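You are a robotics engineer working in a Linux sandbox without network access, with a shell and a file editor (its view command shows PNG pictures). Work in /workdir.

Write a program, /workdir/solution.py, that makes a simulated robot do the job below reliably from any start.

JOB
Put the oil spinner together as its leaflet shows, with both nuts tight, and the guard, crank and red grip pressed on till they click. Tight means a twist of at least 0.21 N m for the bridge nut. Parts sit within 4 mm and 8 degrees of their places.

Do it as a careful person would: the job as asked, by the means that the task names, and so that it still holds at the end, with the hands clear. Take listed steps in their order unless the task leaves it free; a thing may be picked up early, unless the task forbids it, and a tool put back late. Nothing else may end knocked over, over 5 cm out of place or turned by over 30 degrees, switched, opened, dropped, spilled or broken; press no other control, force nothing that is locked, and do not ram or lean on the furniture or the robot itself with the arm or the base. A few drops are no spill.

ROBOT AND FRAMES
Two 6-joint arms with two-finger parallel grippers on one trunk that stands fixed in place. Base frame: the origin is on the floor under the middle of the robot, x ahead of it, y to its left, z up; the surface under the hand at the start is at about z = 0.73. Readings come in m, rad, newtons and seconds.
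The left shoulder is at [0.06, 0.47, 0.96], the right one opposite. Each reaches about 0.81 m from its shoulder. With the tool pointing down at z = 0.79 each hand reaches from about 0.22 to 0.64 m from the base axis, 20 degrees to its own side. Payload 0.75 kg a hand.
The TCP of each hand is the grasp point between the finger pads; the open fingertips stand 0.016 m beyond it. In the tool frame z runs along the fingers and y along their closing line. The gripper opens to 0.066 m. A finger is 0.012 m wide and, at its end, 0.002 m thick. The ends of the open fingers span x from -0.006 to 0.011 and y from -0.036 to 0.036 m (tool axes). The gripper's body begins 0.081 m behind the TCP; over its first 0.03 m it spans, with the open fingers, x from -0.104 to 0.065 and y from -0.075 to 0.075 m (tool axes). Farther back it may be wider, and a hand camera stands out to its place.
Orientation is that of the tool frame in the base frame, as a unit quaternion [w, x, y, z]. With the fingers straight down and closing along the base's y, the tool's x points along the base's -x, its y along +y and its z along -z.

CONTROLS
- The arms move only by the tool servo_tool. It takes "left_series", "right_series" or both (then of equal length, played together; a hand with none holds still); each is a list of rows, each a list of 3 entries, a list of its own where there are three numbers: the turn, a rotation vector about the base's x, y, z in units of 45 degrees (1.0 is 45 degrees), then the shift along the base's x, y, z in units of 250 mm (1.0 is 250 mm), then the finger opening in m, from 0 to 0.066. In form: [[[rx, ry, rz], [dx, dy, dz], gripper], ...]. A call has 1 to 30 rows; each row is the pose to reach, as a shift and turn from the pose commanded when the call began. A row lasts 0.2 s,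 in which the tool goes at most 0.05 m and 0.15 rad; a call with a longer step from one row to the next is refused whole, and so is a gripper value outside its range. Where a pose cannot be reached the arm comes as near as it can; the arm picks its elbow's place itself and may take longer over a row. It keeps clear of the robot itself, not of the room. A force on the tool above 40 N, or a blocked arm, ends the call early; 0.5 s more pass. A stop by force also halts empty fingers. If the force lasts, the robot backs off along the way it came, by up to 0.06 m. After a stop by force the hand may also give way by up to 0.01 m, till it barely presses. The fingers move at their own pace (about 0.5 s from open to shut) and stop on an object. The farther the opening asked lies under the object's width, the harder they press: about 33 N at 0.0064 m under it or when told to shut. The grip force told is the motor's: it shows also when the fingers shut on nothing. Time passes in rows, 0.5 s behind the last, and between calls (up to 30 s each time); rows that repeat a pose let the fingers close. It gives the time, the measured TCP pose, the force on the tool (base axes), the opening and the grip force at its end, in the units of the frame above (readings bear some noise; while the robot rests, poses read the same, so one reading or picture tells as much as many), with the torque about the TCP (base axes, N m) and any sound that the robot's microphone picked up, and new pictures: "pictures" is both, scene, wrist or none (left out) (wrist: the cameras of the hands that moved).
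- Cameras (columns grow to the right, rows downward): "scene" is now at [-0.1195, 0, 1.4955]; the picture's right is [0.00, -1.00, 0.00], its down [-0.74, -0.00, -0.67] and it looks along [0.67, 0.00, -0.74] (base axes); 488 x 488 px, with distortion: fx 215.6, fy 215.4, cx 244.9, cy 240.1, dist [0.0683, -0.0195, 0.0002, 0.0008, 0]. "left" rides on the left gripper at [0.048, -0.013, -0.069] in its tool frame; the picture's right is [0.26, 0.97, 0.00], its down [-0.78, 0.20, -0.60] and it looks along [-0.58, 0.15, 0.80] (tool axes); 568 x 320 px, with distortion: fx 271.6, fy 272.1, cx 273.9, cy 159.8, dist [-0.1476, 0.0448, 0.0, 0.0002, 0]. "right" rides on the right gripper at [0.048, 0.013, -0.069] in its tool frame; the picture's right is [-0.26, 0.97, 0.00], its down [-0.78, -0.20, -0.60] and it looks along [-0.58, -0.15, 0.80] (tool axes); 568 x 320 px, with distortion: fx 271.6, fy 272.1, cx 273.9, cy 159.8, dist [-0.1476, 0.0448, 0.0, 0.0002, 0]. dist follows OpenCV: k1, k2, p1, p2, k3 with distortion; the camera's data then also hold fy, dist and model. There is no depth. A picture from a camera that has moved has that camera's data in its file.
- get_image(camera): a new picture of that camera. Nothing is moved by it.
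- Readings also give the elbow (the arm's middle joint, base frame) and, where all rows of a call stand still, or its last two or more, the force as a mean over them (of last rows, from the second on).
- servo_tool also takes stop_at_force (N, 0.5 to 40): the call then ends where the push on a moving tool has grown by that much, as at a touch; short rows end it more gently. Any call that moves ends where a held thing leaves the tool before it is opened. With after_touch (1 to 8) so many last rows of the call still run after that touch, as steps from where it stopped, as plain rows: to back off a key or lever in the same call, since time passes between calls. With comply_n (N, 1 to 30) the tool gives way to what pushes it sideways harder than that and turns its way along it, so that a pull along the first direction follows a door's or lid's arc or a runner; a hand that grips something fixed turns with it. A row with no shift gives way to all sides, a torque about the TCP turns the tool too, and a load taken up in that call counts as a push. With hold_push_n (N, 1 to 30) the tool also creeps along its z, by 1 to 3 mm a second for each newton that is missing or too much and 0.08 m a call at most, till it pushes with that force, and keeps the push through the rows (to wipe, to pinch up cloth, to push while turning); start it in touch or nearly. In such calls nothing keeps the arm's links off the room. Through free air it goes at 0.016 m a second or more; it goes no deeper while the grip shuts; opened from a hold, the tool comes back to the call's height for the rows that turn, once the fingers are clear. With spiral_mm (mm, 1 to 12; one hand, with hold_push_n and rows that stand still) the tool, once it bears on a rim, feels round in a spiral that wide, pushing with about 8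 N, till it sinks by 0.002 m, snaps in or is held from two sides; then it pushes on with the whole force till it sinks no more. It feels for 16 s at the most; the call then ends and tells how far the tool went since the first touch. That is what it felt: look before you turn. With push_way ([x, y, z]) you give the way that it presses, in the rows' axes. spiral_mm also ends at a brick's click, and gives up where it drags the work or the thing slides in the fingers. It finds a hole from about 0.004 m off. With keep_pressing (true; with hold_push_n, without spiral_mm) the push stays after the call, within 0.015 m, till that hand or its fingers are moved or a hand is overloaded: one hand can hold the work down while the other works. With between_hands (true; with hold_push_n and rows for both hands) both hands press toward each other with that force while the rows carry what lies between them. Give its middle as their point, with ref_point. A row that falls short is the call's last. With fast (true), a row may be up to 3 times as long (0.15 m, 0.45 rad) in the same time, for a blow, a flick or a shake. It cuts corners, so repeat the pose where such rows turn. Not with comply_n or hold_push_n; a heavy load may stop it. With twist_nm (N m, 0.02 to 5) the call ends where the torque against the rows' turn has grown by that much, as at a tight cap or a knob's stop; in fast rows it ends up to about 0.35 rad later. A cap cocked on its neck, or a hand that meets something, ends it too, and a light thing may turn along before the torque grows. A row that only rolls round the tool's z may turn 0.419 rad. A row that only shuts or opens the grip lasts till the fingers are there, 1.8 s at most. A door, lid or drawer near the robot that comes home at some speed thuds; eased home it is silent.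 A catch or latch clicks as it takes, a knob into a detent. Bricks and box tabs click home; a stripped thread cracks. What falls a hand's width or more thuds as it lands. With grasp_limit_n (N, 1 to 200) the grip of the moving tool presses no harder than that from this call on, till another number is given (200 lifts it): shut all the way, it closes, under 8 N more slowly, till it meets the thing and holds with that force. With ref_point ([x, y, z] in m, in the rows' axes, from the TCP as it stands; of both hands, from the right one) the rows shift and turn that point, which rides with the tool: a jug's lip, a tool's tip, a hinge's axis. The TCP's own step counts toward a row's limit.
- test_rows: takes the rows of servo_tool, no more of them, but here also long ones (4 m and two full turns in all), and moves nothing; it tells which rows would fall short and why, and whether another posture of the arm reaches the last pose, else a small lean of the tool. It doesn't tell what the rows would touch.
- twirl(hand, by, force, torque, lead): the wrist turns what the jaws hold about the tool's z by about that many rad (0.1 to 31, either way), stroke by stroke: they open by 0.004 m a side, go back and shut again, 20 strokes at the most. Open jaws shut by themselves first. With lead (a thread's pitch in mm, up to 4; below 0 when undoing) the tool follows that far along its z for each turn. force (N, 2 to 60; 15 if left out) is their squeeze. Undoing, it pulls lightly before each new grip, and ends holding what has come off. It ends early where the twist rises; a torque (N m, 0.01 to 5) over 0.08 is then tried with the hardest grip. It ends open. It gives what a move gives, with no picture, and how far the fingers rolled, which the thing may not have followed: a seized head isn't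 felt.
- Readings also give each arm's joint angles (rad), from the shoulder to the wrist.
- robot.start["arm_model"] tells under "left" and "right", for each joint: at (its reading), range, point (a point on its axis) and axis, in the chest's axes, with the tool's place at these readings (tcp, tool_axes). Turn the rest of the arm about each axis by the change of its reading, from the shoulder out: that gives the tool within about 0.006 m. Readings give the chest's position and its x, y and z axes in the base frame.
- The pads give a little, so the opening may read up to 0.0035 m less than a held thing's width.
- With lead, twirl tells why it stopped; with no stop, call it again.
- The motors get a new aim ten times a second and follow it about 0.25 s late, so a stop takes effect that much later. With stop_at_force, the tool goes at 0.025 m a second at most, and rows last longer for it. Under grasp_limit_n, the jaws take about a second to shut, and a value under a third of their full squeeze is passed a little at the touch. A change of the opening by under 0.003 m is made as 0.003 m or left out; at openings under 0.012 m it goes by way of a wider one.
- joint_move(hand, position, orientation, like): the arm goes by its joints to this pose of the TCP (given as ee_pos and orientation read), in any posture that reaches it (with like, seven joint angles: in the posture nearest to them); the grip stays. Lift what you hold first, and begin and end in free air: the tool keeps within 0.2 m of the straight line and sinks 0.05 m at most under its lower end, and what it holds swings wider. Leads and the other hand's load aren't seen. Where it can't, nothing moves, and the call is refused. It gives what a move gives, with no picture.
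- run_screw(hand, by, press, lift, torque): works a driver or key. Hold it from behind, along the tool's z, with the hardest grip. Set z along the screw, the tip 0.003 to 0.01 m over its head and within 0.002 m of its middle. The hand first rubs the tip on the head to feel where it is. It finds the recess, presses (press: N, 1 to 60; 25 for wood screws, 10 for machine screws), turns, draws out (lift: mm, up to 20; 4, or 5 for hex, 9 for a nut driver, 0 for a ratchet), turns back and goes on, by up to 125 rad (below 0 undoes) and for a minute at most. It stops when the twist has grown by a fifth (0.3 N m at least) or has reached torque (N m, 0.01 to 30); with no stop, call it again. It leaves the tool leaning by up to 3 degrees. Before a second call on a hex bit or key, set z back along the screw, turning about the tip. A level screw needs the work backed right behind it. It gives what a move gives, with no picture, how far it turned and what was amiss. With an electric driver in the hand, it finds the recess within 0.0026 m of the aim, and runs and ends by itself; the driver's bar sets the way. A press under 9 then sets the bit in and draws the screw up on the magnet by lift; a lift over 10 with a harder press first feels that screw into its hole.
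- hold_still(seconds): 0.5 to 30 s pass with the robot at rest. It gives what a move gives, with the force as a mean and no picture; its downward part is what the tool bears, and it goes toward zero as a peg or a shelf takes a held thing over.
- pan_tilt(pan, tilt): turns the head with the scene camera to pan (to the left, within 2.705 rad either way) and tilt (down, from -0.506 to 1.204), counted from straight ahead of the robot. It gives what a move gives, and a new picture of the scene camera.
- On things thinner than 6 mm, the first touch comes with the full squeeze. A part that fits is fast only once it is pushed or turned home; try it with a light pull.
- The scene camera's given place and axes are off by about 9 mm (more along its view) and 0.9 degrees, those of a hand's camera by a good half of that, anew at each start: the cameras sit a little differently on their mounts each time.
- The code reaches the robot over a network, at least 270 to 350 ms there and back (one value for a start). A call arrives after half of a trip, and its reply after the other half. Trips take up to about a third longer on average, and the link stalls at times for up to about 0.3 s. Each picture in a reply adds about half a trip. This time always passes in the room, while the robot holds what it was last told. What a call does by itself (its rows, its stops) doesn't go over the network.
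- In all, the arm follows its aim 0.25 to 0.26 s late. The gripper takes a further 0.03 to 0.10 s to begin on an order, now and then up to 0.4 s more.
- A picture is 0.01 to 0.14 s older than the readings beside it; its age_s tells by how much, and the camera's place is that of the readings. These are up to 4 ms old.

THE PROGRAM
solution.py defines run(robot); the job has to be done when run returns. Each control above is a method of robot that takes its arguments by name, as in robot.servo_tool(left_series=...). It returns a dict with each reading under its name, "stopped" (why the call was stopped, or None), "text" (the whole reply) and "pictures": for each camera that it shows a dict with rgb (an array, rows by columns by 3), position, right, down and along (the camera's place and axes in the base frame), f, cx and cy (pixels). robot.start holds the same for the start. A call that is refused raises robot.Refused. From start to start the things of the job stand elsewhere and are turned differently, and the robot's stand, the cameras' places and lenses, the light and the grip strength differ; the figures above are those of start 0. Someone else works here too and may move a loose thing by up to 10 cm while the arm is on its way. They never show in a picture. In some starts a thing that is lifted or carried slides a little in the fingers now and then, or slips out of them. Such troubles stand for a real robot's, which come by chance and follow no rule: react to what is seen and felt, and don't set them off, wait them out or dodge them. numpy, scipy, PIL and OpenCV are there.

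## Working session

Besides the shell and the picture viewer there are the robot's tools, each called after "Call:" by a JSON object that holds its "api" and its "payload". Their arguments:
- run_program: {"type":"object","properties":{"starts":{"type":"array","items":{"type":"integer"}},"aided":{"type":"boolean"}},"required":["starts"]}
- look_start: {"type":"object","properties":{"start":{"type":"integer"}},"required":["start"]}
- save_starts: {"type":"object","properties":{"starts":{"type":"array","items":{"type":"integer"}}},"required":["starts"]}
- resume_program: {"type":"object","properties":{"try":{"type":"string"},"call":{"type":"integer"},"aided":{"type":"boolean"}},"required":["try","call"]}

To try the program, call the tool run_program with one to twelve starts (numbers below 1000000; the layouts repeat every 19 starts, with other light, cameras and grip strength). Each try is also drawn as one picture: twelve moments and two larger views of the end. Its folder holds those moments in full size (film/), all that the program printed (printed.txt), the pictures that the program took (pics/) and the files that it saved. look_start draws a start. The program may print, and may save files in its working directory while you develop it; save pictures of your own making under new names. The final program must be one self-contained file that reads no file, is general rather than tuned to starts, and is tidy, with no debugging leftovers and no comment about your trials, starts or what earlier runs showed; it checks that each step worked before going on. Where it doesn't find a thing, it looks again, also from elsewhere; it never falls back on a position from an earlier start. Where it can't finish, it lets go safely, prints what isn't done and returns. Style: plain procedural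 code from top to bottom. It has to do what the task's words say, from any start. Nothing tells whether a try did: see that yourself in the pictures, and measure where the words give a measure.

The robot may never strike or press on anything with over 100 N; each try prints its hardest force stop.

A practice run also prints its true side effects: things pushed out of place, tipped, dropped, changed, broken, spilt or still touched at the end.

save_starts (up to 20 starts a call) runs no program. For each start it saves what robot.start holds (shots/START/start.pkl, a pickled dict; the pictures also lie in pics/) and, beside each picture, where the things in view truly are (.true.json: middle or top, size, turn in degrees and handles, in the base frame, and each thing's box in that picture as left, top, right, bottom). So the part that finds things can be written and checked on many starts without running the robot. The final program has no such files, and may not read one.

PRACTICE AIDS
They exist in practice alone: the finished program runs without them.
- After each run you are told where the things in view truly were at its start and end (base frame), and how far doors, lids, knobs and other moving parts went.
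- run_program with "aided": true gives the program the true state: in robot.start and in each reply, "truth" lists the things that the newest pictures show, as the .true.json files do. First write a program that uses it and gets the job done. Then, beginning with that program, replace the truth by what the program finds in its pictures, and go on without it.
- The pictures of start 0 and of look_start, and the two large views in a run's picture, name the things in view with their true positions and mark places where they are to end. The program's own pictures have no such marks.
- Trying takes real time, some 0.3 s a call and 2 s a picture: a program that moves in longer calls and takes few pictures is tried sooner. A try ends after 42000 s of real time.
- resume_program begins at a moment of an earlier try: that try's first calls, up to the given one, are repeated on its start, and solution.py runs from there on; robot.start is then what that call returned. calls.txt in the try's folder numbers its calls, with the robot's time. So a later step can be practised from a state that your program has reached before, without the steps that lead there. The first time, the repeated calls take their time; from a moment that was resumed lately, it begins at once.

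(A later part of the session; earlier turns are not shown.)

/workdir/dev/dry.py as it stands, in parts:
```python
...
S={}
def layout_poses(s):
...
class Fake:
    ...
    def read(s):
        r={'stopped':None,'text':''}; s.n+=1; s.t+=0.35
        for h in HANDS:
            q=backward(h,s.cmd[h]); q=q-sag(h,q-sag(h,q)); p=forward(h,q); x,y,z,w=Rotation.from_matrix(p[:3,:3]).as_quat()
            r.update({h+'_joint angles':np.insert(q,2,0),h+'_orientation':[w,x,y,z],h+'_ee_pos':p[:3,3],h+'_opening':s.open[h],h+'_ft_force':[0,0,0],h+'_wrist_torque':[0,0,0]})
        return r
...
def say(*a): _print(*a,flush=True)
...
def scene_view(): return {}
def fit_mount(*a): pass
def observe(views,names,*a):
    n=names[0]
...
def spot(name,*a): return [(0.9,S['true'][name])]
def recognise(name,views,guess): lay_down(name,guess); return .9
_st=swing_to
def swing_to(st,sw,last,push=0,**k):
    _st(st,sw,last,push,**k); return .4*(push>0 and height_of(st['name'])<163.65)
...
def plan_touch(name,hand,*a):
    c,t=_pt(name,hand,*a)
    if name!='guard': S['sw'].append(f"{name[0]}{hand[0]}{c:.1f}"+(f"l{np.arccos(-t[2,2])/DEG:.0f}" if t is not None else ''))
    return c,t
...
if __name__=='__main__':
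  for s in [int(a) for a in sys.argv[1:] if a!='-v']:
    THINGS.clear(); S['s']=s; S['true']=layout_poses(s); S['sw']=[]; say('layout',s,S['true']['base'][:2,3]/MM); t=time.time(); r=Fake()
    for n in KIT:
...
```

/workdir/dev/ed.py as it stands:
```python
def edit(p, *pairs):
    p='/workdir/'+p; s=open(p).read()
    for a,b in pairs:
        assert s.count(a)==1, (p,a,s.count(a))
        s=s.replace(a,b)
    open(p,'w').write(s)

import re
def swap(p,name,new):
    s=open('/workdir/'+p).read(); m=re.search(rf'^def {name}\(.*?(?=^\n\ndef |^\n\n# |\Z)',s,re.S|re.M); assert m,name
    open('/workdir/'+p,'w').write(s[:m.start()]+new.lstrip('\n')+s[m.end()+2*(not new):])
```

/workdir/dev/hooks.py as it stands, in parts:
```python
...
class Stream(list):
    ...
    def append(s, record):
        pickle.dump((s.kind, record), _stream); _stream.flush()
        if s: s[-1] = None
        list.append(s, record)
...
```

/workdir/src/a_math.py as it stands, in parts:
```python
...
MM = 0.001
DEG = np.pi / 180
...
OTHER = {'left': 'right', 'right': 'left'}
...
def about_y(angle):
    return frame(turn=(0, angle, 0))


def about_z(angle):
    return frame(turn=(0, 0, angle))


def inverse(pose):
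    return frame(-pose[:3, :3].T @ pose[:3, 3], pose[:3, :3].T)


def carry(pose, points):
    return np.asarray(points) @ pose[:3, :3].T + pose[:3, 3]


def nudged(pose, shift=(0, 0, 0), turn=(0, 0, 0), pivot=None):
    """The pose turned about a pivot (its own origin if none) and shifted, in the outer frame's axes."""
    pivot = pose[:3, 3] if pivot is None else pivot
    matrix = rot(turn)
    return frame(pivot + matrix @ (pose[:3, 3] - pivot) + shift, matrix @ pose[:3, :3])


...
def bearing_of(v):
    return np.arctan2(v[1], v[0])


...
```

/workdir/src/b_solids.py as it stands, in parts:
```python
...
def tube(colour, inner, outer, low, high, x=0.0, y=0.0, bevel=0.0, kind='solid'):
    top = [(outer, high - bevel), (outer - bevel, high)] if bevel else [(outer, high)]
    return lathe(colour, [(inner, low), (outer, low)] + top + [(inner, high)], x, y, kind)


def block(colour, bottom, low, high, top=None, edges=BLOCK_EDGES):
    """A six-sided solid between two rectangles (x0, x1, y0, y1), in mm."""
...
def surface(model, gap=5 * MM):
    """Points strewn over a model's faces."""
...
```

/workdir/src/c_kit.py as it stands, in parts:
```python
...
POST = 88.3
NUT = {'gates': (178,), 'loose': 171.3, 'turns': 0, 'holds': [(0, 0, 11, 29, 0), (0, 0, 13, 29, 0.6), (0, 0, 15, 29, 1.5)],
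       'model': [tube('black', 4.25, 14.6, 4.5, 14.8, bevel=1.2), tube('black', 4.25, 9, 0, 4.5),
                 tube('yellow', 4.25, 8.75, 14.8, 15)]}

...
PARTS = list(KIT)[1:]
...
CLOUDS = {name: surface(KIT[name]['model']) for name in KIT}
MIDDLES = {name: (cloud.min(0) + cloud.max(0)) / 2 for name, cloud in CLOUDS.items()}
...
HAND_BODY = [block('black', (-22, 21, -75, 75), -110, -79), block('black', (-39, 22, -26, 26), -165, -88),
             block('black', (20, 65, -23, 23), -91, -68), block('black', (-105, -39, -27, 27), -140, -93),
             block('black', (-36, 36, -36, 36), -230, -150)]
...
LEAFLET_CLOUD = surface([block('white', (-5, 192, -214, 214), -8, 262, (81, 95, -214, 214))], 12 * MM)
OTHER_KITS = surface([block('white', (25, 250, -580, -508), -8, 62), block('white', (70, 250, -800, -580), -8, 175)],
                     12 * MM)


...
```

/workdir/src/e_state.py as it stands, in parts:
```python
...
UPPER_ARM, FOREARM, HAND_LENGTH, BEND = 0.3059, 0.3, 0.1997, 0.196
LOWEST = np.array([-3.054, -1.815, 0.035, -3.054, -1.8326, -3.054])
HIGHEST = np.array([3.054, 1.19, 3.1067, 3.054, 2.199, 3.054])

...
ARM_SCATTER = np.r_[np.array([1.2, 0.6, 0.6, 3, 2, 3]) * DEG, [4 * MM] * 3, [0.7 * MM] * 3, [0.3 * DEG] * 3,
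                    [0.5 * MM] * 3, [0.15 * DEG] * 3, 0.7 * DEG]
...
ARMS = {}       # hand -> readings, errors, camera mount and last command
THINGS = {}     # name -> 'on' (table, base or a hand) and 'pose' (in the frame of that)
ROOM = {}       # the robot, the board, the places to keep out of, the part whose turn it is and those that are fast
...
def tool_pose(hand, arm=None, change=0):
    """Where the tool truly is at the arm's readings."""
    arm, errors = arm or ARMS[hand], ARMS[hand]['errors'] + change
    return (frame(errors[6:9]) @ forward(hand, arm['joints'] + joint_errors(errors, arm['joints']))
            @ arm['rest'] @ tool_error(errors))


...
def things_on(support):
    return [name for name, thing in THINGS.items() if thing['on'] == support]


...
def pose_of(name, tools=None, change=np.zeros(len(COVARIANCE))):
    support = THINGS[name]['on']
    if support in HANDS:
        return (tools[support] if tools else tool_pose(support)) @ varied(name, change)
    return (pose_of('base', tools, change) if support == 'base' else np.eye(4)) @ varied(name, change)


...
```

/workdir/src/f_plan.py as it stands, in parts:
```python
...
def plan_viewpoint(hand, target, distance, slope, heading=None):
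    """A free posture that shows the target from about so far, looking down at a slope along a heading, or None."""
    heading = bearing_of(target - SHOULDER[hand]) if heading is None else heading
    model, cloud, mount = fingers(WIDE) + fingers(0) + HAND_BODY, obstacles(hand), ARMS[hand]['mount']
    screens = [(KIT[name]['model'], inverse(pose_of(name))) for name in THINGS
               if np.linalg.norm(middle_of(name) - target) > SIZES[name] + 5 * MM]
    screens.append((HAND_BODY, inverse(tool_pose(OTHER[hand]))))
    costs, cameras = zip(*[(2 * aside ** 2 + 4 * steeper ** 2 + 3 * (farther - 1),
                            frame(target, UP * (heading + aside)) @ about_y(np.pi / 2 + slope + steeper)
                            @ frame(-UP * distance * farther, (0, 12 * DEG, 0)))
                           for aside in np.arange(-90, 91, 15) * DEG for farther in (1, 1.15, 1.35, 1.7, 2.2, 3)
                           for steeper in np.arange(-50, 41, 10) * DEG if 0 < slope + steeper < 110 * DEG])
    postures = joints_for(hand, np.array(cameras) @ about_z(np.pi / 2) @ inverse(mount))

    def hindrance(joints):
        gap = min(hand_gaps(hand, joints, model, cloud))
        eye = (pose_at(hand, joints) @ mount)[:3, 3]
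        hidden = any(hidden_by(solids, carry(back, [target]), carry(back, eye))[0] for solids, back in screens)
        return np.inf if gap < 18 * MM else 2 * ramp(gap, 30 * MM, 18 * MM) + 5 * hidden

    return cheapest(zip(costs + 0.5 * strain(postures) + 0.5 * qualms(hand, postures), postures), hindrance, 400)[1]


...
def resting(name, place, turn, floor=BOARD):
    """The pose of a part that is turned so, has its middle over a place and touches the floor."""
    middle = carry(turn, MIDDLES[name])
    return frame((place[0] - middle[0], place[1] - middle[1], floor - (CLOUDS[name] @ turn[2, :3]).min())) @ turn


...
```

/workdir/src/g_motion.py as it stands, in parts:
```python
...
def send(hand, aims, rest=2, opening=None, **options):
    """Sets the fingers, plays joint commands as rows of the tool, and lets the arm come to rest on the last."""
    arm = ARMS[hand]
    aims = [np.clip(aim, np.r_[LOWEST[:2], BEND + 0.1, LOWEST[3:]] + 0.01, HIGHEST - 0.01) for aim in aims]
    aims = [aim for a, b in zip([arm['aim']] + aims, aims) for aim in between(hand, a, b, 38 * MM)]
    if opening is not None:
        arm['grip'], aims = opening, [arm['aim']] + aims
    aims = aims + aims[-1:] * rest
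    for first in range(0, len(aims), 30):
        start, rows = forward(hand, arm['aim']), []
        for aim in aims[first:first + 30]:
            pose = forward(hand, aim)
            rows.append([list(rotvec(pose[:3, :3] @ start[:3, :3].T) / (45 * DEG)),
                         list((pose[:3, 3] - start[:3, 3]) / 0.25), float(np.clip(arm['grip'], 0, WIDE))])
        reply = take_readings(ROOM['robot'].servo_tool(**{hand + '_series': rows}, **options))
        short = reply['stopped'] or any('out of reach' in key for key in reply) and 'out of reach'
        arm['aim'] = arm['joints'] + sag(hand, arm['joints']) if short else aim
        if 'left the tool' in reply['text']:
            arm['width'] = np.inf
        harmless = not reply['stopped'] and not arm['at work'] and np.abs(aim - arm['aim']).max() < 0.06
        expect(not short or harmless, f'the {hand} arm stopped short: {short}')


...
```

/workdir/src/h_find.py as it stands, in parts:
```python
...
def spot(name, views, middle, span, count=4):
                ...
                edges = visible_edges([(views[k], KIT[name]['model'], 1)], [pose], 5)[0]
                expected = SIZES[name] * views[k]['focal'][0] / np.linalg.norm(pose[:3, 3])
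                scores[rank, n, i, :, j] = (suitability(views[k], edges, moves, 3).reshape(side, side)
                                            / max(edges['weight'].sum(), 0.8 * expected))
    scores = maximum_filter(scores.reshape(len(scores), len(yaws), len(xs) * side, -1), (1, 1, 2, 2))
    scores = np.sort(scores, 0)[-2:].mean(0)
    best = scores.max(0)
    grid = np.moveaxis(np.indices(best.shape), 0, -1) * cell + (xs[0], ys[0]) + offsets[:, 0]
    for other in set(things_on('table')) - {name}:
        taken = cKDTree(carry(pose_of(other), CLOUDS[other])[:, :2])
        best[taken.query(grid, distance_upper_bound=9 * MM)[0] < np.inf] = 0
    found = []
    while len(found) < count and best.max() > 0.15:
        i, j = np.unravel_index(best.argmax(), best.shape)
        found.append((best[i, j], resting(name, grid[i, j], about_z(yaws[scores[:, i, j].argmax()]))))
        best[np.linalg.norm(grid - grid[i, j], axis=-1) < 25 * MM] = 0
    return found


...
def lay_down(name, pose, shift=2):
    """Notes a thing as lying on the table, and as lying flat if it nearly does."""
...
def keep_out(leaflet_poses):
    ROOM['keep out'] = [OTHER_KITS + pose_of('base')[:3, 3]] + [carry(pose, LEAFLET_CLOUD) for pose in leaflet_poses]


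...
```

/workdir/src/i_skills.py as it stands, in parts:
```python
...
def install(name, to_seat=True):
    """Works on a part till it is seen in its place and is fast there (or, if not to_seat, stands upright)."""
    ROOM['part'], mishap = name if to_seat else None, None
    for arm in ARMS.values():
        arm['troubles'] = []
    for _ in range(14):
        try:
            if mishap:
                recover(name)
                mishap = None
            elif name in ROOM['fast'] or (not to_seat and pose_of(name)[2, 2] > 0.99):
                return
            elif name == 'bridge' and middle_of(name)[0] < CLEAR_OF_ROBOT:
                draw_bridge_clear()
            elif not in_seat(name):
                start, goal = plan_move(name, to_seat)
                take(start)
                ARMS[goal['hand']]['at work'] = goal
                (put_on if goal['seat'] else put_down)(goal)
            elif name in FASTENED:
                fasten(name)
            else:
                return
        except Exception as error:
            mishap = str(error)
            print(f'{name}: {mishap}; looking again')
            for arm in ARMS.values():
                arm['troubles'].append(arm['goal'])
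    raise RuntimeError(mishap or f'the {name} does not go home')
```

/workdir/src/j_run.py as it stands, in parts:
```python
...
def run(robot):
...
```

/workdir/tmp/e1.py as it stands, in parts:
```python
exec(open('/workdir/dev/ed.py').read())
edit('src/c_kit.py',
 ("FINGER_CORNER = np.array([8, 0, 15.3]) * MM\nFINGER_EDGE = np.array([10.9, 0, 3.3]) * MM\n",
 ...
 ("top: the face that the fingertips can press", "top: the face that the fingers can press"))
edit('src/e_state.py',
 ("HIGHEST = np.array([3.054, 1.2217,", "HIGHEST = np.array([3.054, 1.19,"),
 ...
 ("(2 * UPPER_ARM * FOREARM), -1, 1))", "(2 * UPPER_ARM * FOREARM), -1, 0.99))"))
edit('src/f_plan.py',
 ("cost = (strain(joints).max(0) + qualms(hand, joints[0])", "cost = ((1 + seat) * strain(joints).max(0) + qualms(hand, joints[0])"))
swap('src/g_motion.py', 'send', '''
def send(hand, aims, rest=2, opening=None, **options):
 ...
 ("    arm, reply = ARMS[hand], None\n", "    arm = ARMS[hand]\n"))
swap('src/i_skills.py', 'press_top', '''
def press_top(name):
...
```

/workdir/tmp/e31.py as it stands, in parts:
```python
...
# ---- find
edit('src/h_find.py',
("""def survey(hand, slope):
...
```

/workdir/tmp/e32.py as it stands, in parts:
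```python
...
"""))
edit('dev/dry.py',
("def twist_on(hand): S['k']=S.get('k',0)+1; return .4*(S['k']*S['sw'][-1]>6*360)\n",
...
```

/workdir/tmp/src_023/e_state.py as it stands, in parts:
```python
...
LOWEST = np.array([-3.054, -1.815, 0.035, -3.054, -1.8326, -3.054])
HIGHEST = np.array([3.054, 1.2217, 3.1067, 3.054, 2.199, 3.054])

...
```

View /workdir/tmp/v.png

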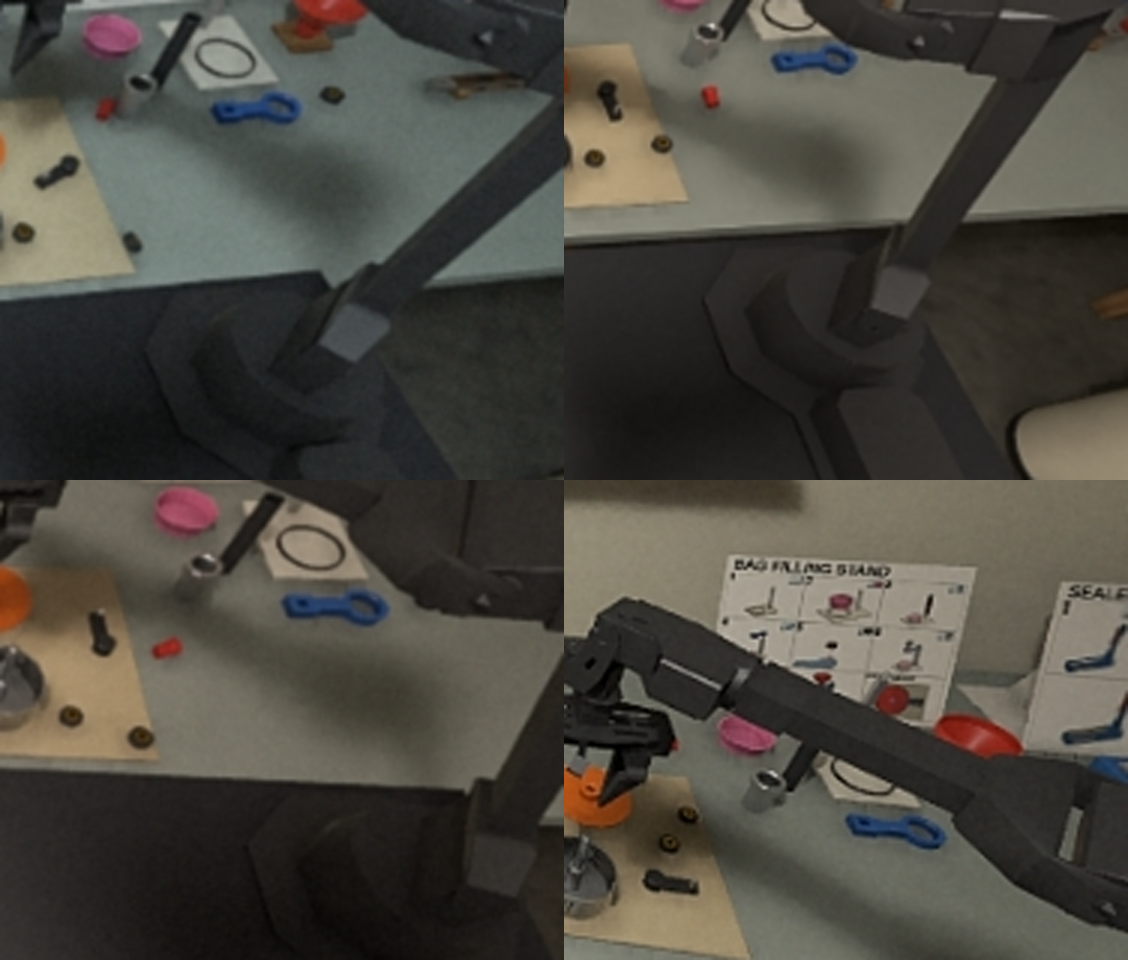

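```bash
cd /workdir && cat > tmp/e2.py <<'EOF'
exec(open('/workdir/dev/ed.py').read())
edit('src/c_kit.py',
 ("""OTHER_KITS = surface([block('white', (25, 250, -580, -508), -8, 62), block('white', (70, 250, -800, -580), -8, 175)],
                     12 * MM)
""", """OTHER_KITS = [tube('white', 0, 18, -8, 60, 45, -525), block('white', (160, 250, -590, -518), -8, 20),
              block('white', (70, 250, -800, -580), -8, 175)]
"""),
 ("NUT = {'gates': (178,), 'loose': 171.3, 'turns': 0, 'holds': [(0, 0, 11, 29, 0), (0, 0, 13, 29, 0.6), (0, 0, 15, 29, 1.5)],\n",
  "NUT = {'gates': (178,), 'loose': 171.3, 'turns': 0,\n       'holds': [(0, 0, 11, 29, 0), (0, 0, 13, 29, 0.6), (0, 0, 15, 29, 1.5), (0, 0, 6, 29, 3)],\n"))
edit('src/f_plan.py',
 ("    screens.append((HAND_BODY, inverse(tool_pose(OTHER[hand]))))\n",
  "    screens += [(HAND_BODY, inverse(tool_pose(OTHER[hand]))), (OTHER_KITS, inverse(pose_of('base')))]\n"))
edit('src/h_find.py',
 ("    ROOM['keep out'] = [OTHER_KITS + pose_of('base')[:3, 3]] + [carry(pose, LEAFLET_CLOUD) for pose in leaflet_poses]\n",
  "    ROOM['keep out'] = [carry(pose, LEAFLET_CLOUD) for pose in leaflet_poses]\n    ROOM['keep out'].append(surface(OTHER_KITS, 10 * MM) + pose_of('base')[:3, 3])\n"),
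 ("""    for other in set(things_on('table')) - {name}:
        taken = cKDTree(carry(pose_of(other), CLOUDS[other])[:, :2])
        best[taken.query(grid, distance_upper_bound=9 * MM)[0] < np.inf] = 0
""", """    for taken in ROOM['keep out'] + [carry(pose_of(other), CLOUDS[other]) for other in things_on('table')]:
        best[cKDTree(taken[:, :2]).query(grid, distance_upper_bound=9 * MM)[0] < np.inf] = 0
"""))
edit('src/i_skills.py', ("    for _ in range(14):\n", "    for _ in range(22):\n"))
edit('dev/dry.py', ("(f\"l{np.arccos(-t[2,2])/DEG:.0f}\" if t", "(f\"az{bearing_of(t[:3,2])/DEG:.0f}\" if t"))
EOF
python tmp/e2.py; export OMP_NUM_THREADS=1; (python dev/dry.py 0 2 4 6 8 10 12 14 16 18 > tmp/dryA.txt 2>&1 &) ; timeout 560 python dev/dry.py 3 1 5 7 9 11 13 15 17 > tmp/dryB.txt 2>&1; cat tmp/dryA.txt tmp/dryB.txt | grep -v "far view"
```

```text
layout 0 [433.  20.]
  grip 5s R h0,26 [az116 t33 b1.11 g4/30] [az70 t50 b1.87 g18/16] via1 [ 468. -350.]
  PRINT the spinner is put together 
  swings ['x-14l65', 'x-14l65', 180.0, 180.0, 'bl0.3az15', 'br0.3az-5', 'cl0.3az15', 'cr0.3az-5', 'gl0.3az10', 'gr0.3az-0'] sim 1648s calls 641 cpu 33s mem 142
layout 2 [583.  20.]
  grip 5s R h0,26 [az54 t5 b0.88 g5/30] [az0 t5 b1.85 g5/22] via0 [ 372. -300.]
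  grip 4s R h0,26 [az180 t35 b1.19 g2/13] [az100 t50 b1.26 g18/12] via1 [ 518. -300.]
  left nut 2s R h0,11 [az31 t0 b1.52 g4/29] [az50 t0 b1.07 g4/30] via1 [398. -80.]
  crank 4s R h0,13 [az-29 t0 b1.27 g6/30] [az80 t0 b1.49 g6/30] via1 [ 428. -227.]
  grip 0s R h0,26 [az90 t60 b1.38 g18/11] [az40 t60 b0.48 g14/23] seat
  PRINT the spinner is put together 
  swings ['x-23l65', 'x-27l65', 90.0, 105.0, 'bl0.3az-10', 'br0.5az15', 'cl0.3az-5', 'cr0.4az70', 'gl0.5az-15', 'gr1.4az25'] sim 1786s calls 689 cpu 41s mem 195
layout 4 [482. -30.]
  grip 4s R h3,17 [az-114 t30 b1.09 g2/14] [az120 t5 b1.34 g5/30] via0 [ 526. -414.]
  grip 4s R h0,26 [az-60 t35 b1.54 g2/14] [az-70 t50 b1.40 g18/12] via1 [ 517. -400.]
  PRINT the spinner is put together 
  swings ['x-14l65', 'x-14l65', 180.0, 142.5, 'bl0.3az-5', 'br0.3az-10', 'cl0.3az-5', 'cr0.3az-15', 'gl0.3az-85', 'gr0.3az-5'] sim 1677s calls 644 cpu 35s mem 195
layout 6 [533.  70.]
  grip 4s R h2,16 [az-24 t30 b0.87 g3/19] [az26 t11 b1.02 g4/27] via0 [368. -16.]
  grip 5s L h0,26 [az-90 t35 b1.40 g2/21] [az-100 t50 b1.23 g16/15] via1 [498. 450.]
  left nut 2s R h0,11 [az37 t5 b1.83 g4/30] [az60 t5 b0.97 g4/30] via1 [348.   0.]
  PRINT the spinner is put together 
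  swings ['x-23l65', 'x-14l65', 97.5, 180.0, 'bl0.3az15', 'br0.7az20', 'cl0.3az20', 'cr0.4az75', 'gl0.3az10', 'gr1.3az30'] sim 1726s calls 673 cpu 35s mem 195
layout 8 [583.  20.]
  PRINT grip: no hand has room to take the grip; looking again ['plan_move', 'plan_move', 'expect']
  PRINT grip: no hand has room to take the grip; looking again ['plan_move', 'plan_move', 'expect']
  PRINT grip: no hand has room to take the grip; looking again ['plan_move', 'plan_move', 'expect']
  PRINT grip: no hand has room to take the grip; looking again ['plan_move', 'plan_move', 'expect']
  PRINT grip: no hand has room to take the grip; looking again ['plan_move', 'plan_move', 'expect']
  PRINT grip: no hand has room to take the grip; looking again ['plan_move', 'plan_move', 'expect']
  PRINT grip: no hand has room to take the grip; looking again ['plan_move', 'plan_move', 'expect']
  PRINT grip: no hand has room to take the grip; looking again ['plan_move', 'plan_move', 'expect']
  PRINT grip: no hand has room to take the grip; looking again ['plan_move', 'plan_move', 'expect']
  PRINT grip: no hand has room to take the grip; looking again ['plan_move', 'plan_move', 'expect']
  PRINT grip: no hand has room to take the grip; looking again ['plan_move', 'plan_move', 'expect']
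  PRINT giving up: the grip does not go home ['install']
  PRINT not done: cup, pan, bush, basket, guard, lid, bridge, right nut, left nut, bearing, crank, grip 
  swings [] sim 646s calls 140 cpu 58s mem 195
layout 10 [583.  20.]
  grip 5s R h0,26 [az3 t5 b0.78 g3/30] [az150 t10 b1.31 g5/13] via0 [ 393. -128.]
  grip 5s L h0,26 [az-30 t45 b0.88 g2/23] [az-110 t40 b1.26 g18/30] via1 [498. 340.]
  left nut 2s R h0,11 [az30 t0 b1.78 g4/30] [az50 t0 b1.07 g4/30] via1 [398. -80.]
  grip 0s L h0,26 [az-100 t55 b1.34 g18/19] [az-40 t55 b0.61 g14/28] seat
  PRINT the spinner is put together 
  swings ['x-23l65', 'x-27l65', 90.0, 105.0, 'bl0.3az-10', 'br0.5az15', 'cl0.3az-5', 'cr0.4az70', 'gl0.5az-15', 'gr1.4az25'] sim 1725s calls 664 cpu 38s mem 195
layout 12 [583.  20.]
  grip 4s R h0,26 [az32 t34 b1.34 g7/10] [az10 t50 b1.26 g18/16] via1 [418.   0.]
  left nut 2s R h0,11 [az20 t0 b1.43 g4/24] [az50 t0 b1.02 g4/30] via1 [398. -70.]
  grip 0s L h0,26 [az-10 t55 b1.28 g18/27] [az-40 t55 b0.61 g14/28] seat
  PRINT the spinner is put together 
  swings ['x-23l65', 'x-27l65', 90.0, 105.0, 'bl0.3az-10', 'br0.5az15', 'cl0.3az-5', 'cr0.4az70', 'gl0.5az-15', 'gr1.4az25'] sim 1686s calls 644 cpu 33s mem 195
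layout 14 [483.  70.]
  grip 4s R h0,26 [az68 t45 b1.87 g4/15] [az130 t40 b1.12 g11/13] via1 [398. -80.]
  left nut 3s R h0,11 [az36 t5 b1.71 g4/30] [az60 t5 b1.13 g4/30] via1 [298.   0.]
  PRINT the spinner is put together 
  swings ['x-23l65', 'x-14l65', 112.5, 180.0, 'bl0.3az15', 'br0.5az20', 'cl0.3az-110', 'cr0.3az15', 'gl0.3az15', 'gr0.4az25'] sim 1658s calls 647 cpu 34s mem 195
layout 16 [483.  20.]
  grip 5s R h0,26 [az-23 t35 b1.84 g4/13] [az120 t50 b1.28 g18/17] via1 [318.  10.]
layout 3 [433. 120.]
  grip 5s R h0,26 [az-49 t40 b1.47 g3/12] [az130 t45 b1.16 g12/12] via1 [348. -30.]
  left nut 3s R h0,11 [az-128 t5 b1.91 g4/30] [az-140 t5 b1.02 g4/15] via1 [248.   0.]
  PRINT the spinner is put together 
  swings ['x-23l65', 'x-14l65', 165.0, 180.0, 'bl0.2az15', 'br0.7az20', 'cl0.2az-130', 'cr0.3az25', 'gl0.3az35', 'gr0.4az30'] sim 1695s calls 669 cpu 34s mem 178
layout 1 [483.  70.]
  grip 4s R h0,26 [az-79 t40 b1.71 g4/10] [az120 t45 b1.23 g13/12] via1 [408. -90.]
  left nut 3s R h0,11 [az40 t0 b2.00 g4/30] [az60 t0 b1.00 g4/30] via1 [298.   0.]
  PRINT the spinner is put together 
  swings ['x-23l65', 'x-14l65', 112.5, 180.0, 'bl0.3az15', 'br0.5az20', 'cl0.3az-110', 'cr0.3az15', 'gl0.3az15', 'gr0.4az25'] sim 1661s calls 649 cpu 31s mem 178
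layout 5 [433. -30.]
  grip 4s R h0,26 [az156 t5 b2.09 g5/30] [az120 t5 b1.59 g5/30] via0 [ 477. -394.]
  grip 4s R h0,26 [az-60 t35 b1.69 g2/16] [az110 t50 b1.34 g18/26] via1 [ 468. -380.]
  PRINT the spinner is put together 
  swings ['x-14l65', 'x-14l65', 180.0, 180.0, 'bl0.3az-0', 'br0.3az-15', 'cl0.3az-110', 'cr0.3az-20', 'gl0.3az-0', 'gr0.3az105'] sim 1659s calls 653 cpu 34s mem 178
layout 7 [583. 120.]
  grip 4s R h0,26 [az0 t35 b1.26 g3/20] [az30 t50 b0.98 g14/16] via1 [428.  90.]
  lid 0s R h0,21 [az37 t30 b0.73 g12/30] [az80 t30 b1.35 g12/30] via1 [458. -90.]
  left nut 2s R h0,11 [az33 t10 b1.62 g3/30] [az50 t10 b0.89 g3/30] via1 [398.   0.]
  crank 4s R h0,13 [az20 t10 b1.33 g5/30] [az90 t10 b1.04 g5/30] via1 [417. -50.]
  PRINT the spinner is put together 
  swings ['x-23l65', 'x-14l65', 60.0, 142.5, 'bl0.3az15', 'brinf', 'cl0.3az20', 'crinf', 'gl0.3az10', 'grinf'] sim 1813s calls 707 cpu 32s mem 194
layout 9 [533.  70.]
  grip 4s R h0,26 [az-14 t40 b1.52 g3/16] [az130 t45 b0.92 g10/12] via1 [428. -80.]
  left nut 2s R h0,11 [az33 t5 b1.63 g4/27] [az60 t5 b0.97 g4/30] via1 [348.   0.]
  PRINT the spinner is put together 
  swings ['x-23l65', 'x-14l65', 97.5, 180.0, 'bl0.3az15', 'br0.7az20', 'cl0.3az20', 'cr0.4az75', 'gl0.3az10', 'gr1.3az30'] sim 1668s calls 648 cpu 29s mem 194
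layout 11 [483.  70.]
  grip 4s R h0,26 [az-94 t21 b0.59 g4/14] [az90 t65 b1.65 g18/10] via1 [ 458. -290.]
  left nut 3s R h0,11 [az36 t0 b2.05 g4/30] [az60 t0 b1.00 g4/30] via1 [298.   0.]
  PRINT the spinner is put together 
  swings ['x-23l65', 'x-14l65', 112.5, 180.0, 'bl0.3az15', 'br0.5az20', 'cl0.3az-110', 'cr0.3az15', 'gl0.3az15', 'gr0.4az25'] sim 1665s calls 648 cpu 30s mem 194
layout 13 [583.  20.]
  grip 5s R h0,26 [az41 t10 b0.69 g4/30] [az150 t10 b1.34 g5/14] via0 [ 383. -128.]
  grip 4s L h0,26 [az-30 t45 b0.90 g2/23] [az170 t40 b1.21 g18/12] via1 [398. 390.]
  left nut 2s R h0,11 [az23 t0 b1.82 g4/30] [az50 t0 b1.07 g4/30] via1 [398. -80.]
  bearing 17s L h0,11 [az-121 t40 b1.29 g2/19] [az-150 t40 b1.20 g8/30] via-0 [417. 245.]
  grip 0s L h0,26 [az100 t55 b1.43 g18/19] [az-40 t55 b0.61 g14/28] seat
  PRINT the spinner is put together 
  swings ['x-23l65', 'x-27l65', 90.0, 105.0, 'bl0.3az-10', 'br0.5az15', 'cl0.3az-5', 'cr0.4az70', 'gl0.5az-15', 'gr1.4az25'] sim 1816s calls 690 cpu 55s mem 213
layout 15 [533. -30.]
  grip 4s R h0,26 [az1 t40 b2.11 g4/20] [az-60 t45 b1.24 g17/18] via1 [ 578. -390.]
  bearing 16s L h0,11 [az-131 t40 b1.25 g2/19] [az-90 t40 b1.14 g8/24] via-0 [348. -70.]
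  PRINT the spinner is put together 
  swings ['x-27l65', 'x-23l65', 142.5, 105.0, 'bl0.3az-15', 'br0.3az-5', 'cl0.3az-10', 'cr0.3az-5', 'gl0.4az-20', 'gr0.3az80'] sim 1725s calls 647 cpu 58s mem 213
layout 17 [533.  70.]
  grip 4s R h0,26 [az-108 t30 b0.87 g4/17] [az110 t55 b1.23 g9/9] via1 [438. -90.]
  left nut 2s R h0,11 [az21 t10 b1.58 g3/30] [az60 t10 b1.09 g3/30] via1 [348.   0.]
  PRINT the spinner is put together 
  swings ['x-23l65', 'x-14l65', 97.5, 180.0, 'bl0.3az15', 'br0.7az20', 'cl0.3az20', 'cr0.4az75', 'gl0.3az10', 'gr1.3az30'] sim 1678s calls 650 cpu 30s mem 213
```

```bash
cd /workdir && cat > tmp/e3.py <<'EOF'
exec(open('/workdir/dev/ed.py').read())
edit('src/e_state.py', ("HIGHEST = np.array([3.054, 1.19,", "HIGHEST = np.array([3.054, 1.2217,"))
edit('src/g_motion.py', ("np.r_[LOWEST[:2], BEND + 0.1, LOWEST[3:]] + 0.01, HIGHEST - 0.01)", "np.r_[LOWEST[:2], BEND + 0.07, LOWEST[3:]] + 0.04, HIGHEST - 0.04)"))
edit('dev/dry.py',
 ("def fit_mount(*a): pass\n", "def fit_mount(hand,views):\n    if S['seed']: ARMS[hand]['errors']=ARM_SCATTER*S['rng'].standard_normal(22)\n"),
 ("def recognise(name,views,guess): lay_down(name,guess); return .9\n", "def recognise(name,views,guess):\n    g=S['rng'].standard_normal(6)*bool(S['seed']); lay_down(name,nudged(guess,g[:3]*.5*MM,g[3:]*2*DEG,carry(guess,MIDDLES[name]))); return .9\n"),
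 ("  for s in [int(a) for a in sys.argv[1:] if a!='-v']:\n    THINGS.clear(); S['s']=s; S['true']=layout_poses(s); S['sw']=[]; say('layout',s,",
  "  for s in [int(a) for a in sys.argv[1:] if a[0]!='-']:\n    THINGS.clear(); S['seed']=s//19; S['rng']=np.random.default_rng(s); S['s']=s%19; S['true']=layout_poses(s); S['sw']=[]; say('layout',s%19,s,"),
 ("    run(r)\n", "    for a in sys.argv:\n        if a.startswith('-t'):\n            n,tilt=a[2:].replace('_',' ').split('='); S['true'][n]=resting(n,carry(S['true'][n],MIDDLES[n]),about_z(S['rng'].uniform(0,7))@about_y(float(tilt)*DEG))\n    if '-g' in sys.argv: PARTS[:]=[]\n    run(r)\n"))
EOF
python tmp/e3.py; cat tmp/dd.py; tail -8 tmp/dryA.txt | grep -v "far view"; export OMP_NUM_THREADS=1; (python dev/dry.py -g 23 42 61 80 99 118 137 156 175 194 > tmp/dryA.txt 2>&1 &) ; timeout 500 python dev/dry.py -g 27 46 65 84 103 122 141 160 179 198 > tmp/dryB.txt 2>&1; cat tmp/dryA.txt tmp/dryB.txt | grep -v "far view\|swings\|put together" | uniq -c
```

```text
import sys
L=int(sys.argv[1]); sys.argv=sys.argv[:1]
__name__='x'
exec(open('/workdir/dev/dry.py').read())
np.set_printoptions(precision=1,suppress=True,linewidth=200)
S['s']=L; S['true']=layout_poses(L); S['sw']=[]; r=Fake()
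for n in KIT:
    if n not in S['true']: S['true'][n]=resting(n,S['true']['base'][:2,3]+(-.1,-.33),np.eye(4))
wake_up(r)
name='grip'
say('grip',middle_of(name)/MM, 'axis',pose_of(name)[:3,2],'beyond',beyond_board(middle_of(name))/MM)
starts=[new_stand(name,h,pose_of(name)) for h in HANDS]; seats=[new_stand(name,h,seat_of(name),True) for h in HANDS]
for st in starts+seats:
    a=st['least'].copy()
    st['least']=np.array([best_grasp(st,row)[0] for row in range(len(st['least']))])
    0 and say(st["hand"],st["seat"],[(row//72,(row%72)*5-180,round(a[row],1),round(c,1)) for row,c in enumerate(st['least']) if a[row]<np.inf])
for t,sp in free_spots(name)[:0]:
    pose=resting(name,sp,np.eye(4)); stands=[new_stand(name,h,pose) for h in HANDS]
    c=plan_carry(starts,stands); o=plan_carry(stands,seats)
    say(f'spot {sp/MM} t{t:.1f} in {c[0]:.1f} on {o[0]:.1f}')
st=starts[1] if np.isfinite(starts[1]['cost']).any() else starts[0]
costs,grasps=alike_grasps(st)
for row in range(0,72):
    k=np.argmin(costs[row])
    if costs[row,k]<np.inf:
        g=tuple(grasps[row,k]); model=fingers(opening_for(st,g))+HAND_BODY; out=[]
        for q in st['joints'][(slice(None),*g)]:
            pose=pose_at(st['hand'],q)
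            out.append((np.array(hand_gaps(st['hand'],q,model,st['cloud']))/MM, (gaps_to(model,pose,ROOM['keep out'][1].T).min()/MM).round(1)))
        say(row*5-180,out)
say('leaflet',ROOM['keep out'][1].min(0)/MM,ROOM['keep out'][1].max(0)/MM)
row=54; k=np.argmin(costs[row]); g=tuple(grasps[row,k]); model=fingers(opening_for(st,g))+HAND_BODY
q=st['joints'][(0,*g)]; pose=pose_at(st['hand'],q)
say(pose, gaps_to(model,pose,st['cloud'])/MM)
corners = carry(pose, [solid['points'] for solid in model]); edges = np.linspace(corners[:, :4], corners[:, 4:], 6)
say((edges[...,2]-ground_under(edges)).min((0,2))/MM, edges[...,2].min((0,2))/MM, beyond_board(edges).min((0,2))/MM)
say(costs[row])
  PRINT the spinner is put together 
  swings ['x-23l65', 'x-14l65', 112.5, 180.0, 'bl0.3az15', 'br0.5az20', 'cl0.3az-110', 'cr0.3az15', 'gl0.3az15', 'gr0.4az25'] sim 1658s calls 647 cpu 34s mem 195
layout 16 [483.  20.]
  grip 5s R h0,26 [az-23 t35 b1.84 g4/13] [az120 t50 b1.28 g18/17] via1 [318.  10.]
  PRINT the spinner is put together 
  swings ['x-14l65', 'x-14l65', 142.5, 180.0, 'bl0.3az10', 'br0.3az5', 'cl0.3az-105', 'cr0.3az-0', 'gl0.3az5', 'gr0.3az5'] sim 1650s calls 638 cpu 31s mem 195
layout 18 [582. -30.]grep: (standard input): binary file matches
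```

```bash
cd /workdir && cat tmp/dryA.txt tmp/dryB.txt | tr -d '\000' | grep -av "far view\|swings\|put together" | uniq -c
```

```text
      1 layout 4 23 [482. -30.]
      1   grip 6s R h2,17 [az-116 t34 b1.06 g2/17] [az90 t5 b1.41 g5/30] via0 [ 517. -416.]
      1   grip 5s R h0,26 [az-90 t35 b1.20 g2/16] [az80 t50 b1.50 g18/20] via1 [ 517. -400.]
      1 layout 4 42 [482. -30.]
      1   grip 6s R h2,17 [az-114 t28 b1.14 g3/13] [az120 t5 b1.37 g5/30] via0 [ 526. -414.]
      1   grip 6s R h0,26 [az-60 t35 b1.55 g2/14] [az-80 t50 b1.26 g18/12] via1 [ 517. -400.]
      1 layout 4 61 [482. -30.]
      1   grip 6s R h3,17 [az-114 t28 b1.13 g3/11] [az90 t5 b1.41 g5/30] via0 [ 517. -416.]
      1   grip 6s R h0,26 [az-90 t35 b1.17 g2/17] [az80 t50 b1.51 g18/20] via1 [ 517. -400.]
      1 layout 4 80 [482. -30.]
      1   grip 7s R h2,17 [az-114 t30 b1.07 g3/14] [az90 t5 b1.36 g5/30] via0 [ 517. -416.]
      1   grip 6s R h0,26 [az-90 t35 b1.13 g2/17] [az-80 t50 b1.23 g18/11] via1 [ 517. -400.]
      1 layout 4 99 [482. -30.]
      1   grip 4s R h2,16 [az-115 t28 b1.13 g3/12] [az90 t5 b1.40 g5/30] via0 [ 517. -416.]
      1   grip 4s R h0,26 [az-90 t35 b1.16 g2/16] [az-80 t50 b1.26 g18/12] via1 [ 517. -400.]
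      1 layout 4 118 [482. -30.]
      1   grip 5s R h2,16 [az-119 t27 b1.09 g5/13] [az90 t5 b1.41 g5/30] via0 [ 517. -416.]
      1   grip 5s R h0,26 [az-90 t35 b1.18 g2/16] [az-80 t50 b1.26 g18/11] via1 [ 517. -400.]
      1 layout 4 137 [482. -30.]
      1   grip 4s R h3,17 [az-116 t27 b1.09 g4/14] [az90 t5 b1.40 g5/30] via0 [ 517. -416.]
      1   grip 4s R h0,26 [az-90 t35 b1.18 g2/16] [az-80 t50 b1.25 g18/12] via1 [ 517. -400.]
      1 layout 4 156 [482. -30.]
      1   grip 4s R h2,17 [az-116 t30 b1.06 g3/14] [az90 t5 b1.37 g5/30] via0 [ 517. -416.]
      1   grip 4s R h0,26 [az-90 t35 b1.15 g2/17] [az-80 t50 b1.24 g18/12] via1 [ 517. -400.]
      1 layout 4 175 [482. -30.]
      1   grip 4s R h2,17 [az-116 t32 b1.07 g4/16] [az90 t5 b1.38 g5/30] via0 [ 517. -416.]
      1   grip 4s R h0,26 [az-90 t35 b1.17 g2/16] [az80 t50 b1.51 g18/20] via1 [ 517. -400.]
      1 layout 4 194 [482. -30.]
      1   grip 4s R h3,17 [az-111 t29 b1.14 g2/12] [az120 t5 b1.33 g5/30] via0 [ 526. -414.]
      1   grip 4s R h0,26 [az-60 t35 b1.53 g2/14] [az-80 t50 b1.22 g18/11] via1 [ 517. -400.]
      1   grip 6s R h0,26 [az52 t20 b0.81 g4/24] [az-90 t20 b1.84 g4/16] via0 [ 397. -384.]
      1   grip 7s R h0,26 [az90 t45 b1.89 g2/14] [az50 t40 b1.28 g17/30] via1 [ 627. -410.]
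      1   left nut 0s R h0,11 [az-12 t55 b2.16 g3/12] [az40 t55 b0.54 g4/16] seat
      1   bearing 27s L h0,11 [az-54 t40 b1.36 g2/19] [az-90 t40 b1.31 g8/30] via-0 [397.  10.]
      1   grip 0s R h0,26 [az-40 t55 b1.34 g18/19] [az50 t55 b0.63 g14/28] seat
      1 layout 8 27 [583.  20.]
      1   grip 8s R h3,16 [az-13 t41 b0.67 g5/6] [az120 t5 b1.89 g5/30] via0 [ 387. -374.]
      1   grip 6s R h0,26 [az-60 t40 b1.91 g2/18] [az-80 t45 b1.69 g17/16] via1 [ 378. -360.]
      1 layout 8 46 [583.  20.]
      1   grip 10s R h3,16 [az-14 t40 b0.74 g3/11] [az120 t5 b1.95 g5/30] via0 [ 387. -374.]
      1   grip 6s R h0,26 [az-60 t40 b1.96 g2/17] [az-40 t45 b1.21 g17/27] via1 [ 628. -350.]
      1 layout 8 65 [583.  20.]
      1   grip 6s R h3,17 [az-15 t41 b0.67 g2/9] [az-146 t11 b0.62 g4/16] via0 [ 443. -108.]
      1   grip 7s L h0,26 [az-30 t45 b0.86 g2/13] [az-140 t40 b1.04 g18/25] via1 [468. 380.]
      1 layout 8 84 [583.  20.]
      1   PRINT grip: no hand has room to take the grip; looking again ['plan_move', 'plan_move', 'expect']
      1   grip 6s R h3,17 [az-14 t41 b0.61 g3/6] [az-146 t11 b0.55 g4/16] via0 [ 443. -108.]
      1   grip 4s L h0,26 [az-30 t45 b0.90 g2/13] [az80 t40 b1.49 g18/16] via1 [468. 380.]
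      1 layout 8 103 [583.  20.]
      1   grip 5s R h3,16 [az-15 t42 b0.72 g2/5] [az120 t5 b1.93 g5/30] via0 [ 387. -374.]
      1   grip 4s R h0,26 [az-60 t40 b1.94 g2/17] [az60 t45 b1.20 g17/28] via1 [ 628. -350.]
      1 layout 8 122 [583.  20.]
      1   PRINT grip: no hand has room to take the grip; looking again ['plan_move', 'plan_move', 'expect']
      1   grip 5s R h2,16 [az-10 t40 b0.70 g3/11] [az-146 t11 b0.69 g3/16] via0 [ 443. -108.]
      1   grip 5s L h0,26 [az-30 t45 b0.86 g2/13] [az80 t40 b1.47 g18/16] via1 [468. 380.]
      1 layout 8 141 [583.  20.]
      2   PRINT grip: no hand has room to take the grip; looking again ['plan_move', 'plan_move', 'expect']
      1   grip 6s R h3,16 [az-12 t41 b0.69 g3/10] [az90 t5 b1.97 g5/30] via0 [ 378. -376.]
      1   grip 5s R h0,26 [az-90 t35 b1.68 g2/10] [az130 t50 b1.54 g12/13] via1 [ 378. -360.]
      1 layout 8 160 [583.  20.]
      1   grip 7s R h3,17 [az-13 t40 b0.74 g2/9] [az-146 t11 b0.70 g4/16] via0 [ 443. -108.]
      1   grip 5s L h0,26 [az-30 t45 b0.90 g2/13] [az-140 t40 b1.10 g18/24] via1 [468. 380.]
      1 layout 8 179 [583.  20.]
      1   grip 6s R h3,17 [az-13 t41 b0.77 g3/5] [az120 t5 b1.95 g5/30] via0 [ 387. -374.]
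      1   grip 5s R h0,26 [az-60 t45 b1.94 g2/11] [az-30 t40 b1.28 g17/30] via1 [ 628. -350.]
      1 layout 8 198 [583.  20.]
      3   PRINT grip: no hand has room to take the grip; looking again ['plan_move', 'plan_move', 'expect']
      1   grip 6s R h3,17 [az-13 t42 b0.70 g3/8] [az90 t5 b1.95 g5/30] via0 [ 378. -376.]
      1   grip 5s R h0,26 [az-90 t35 b1.67 g2/9] [az60 t50 b1.22 g18/16] via1 [ 628. -350.]
```

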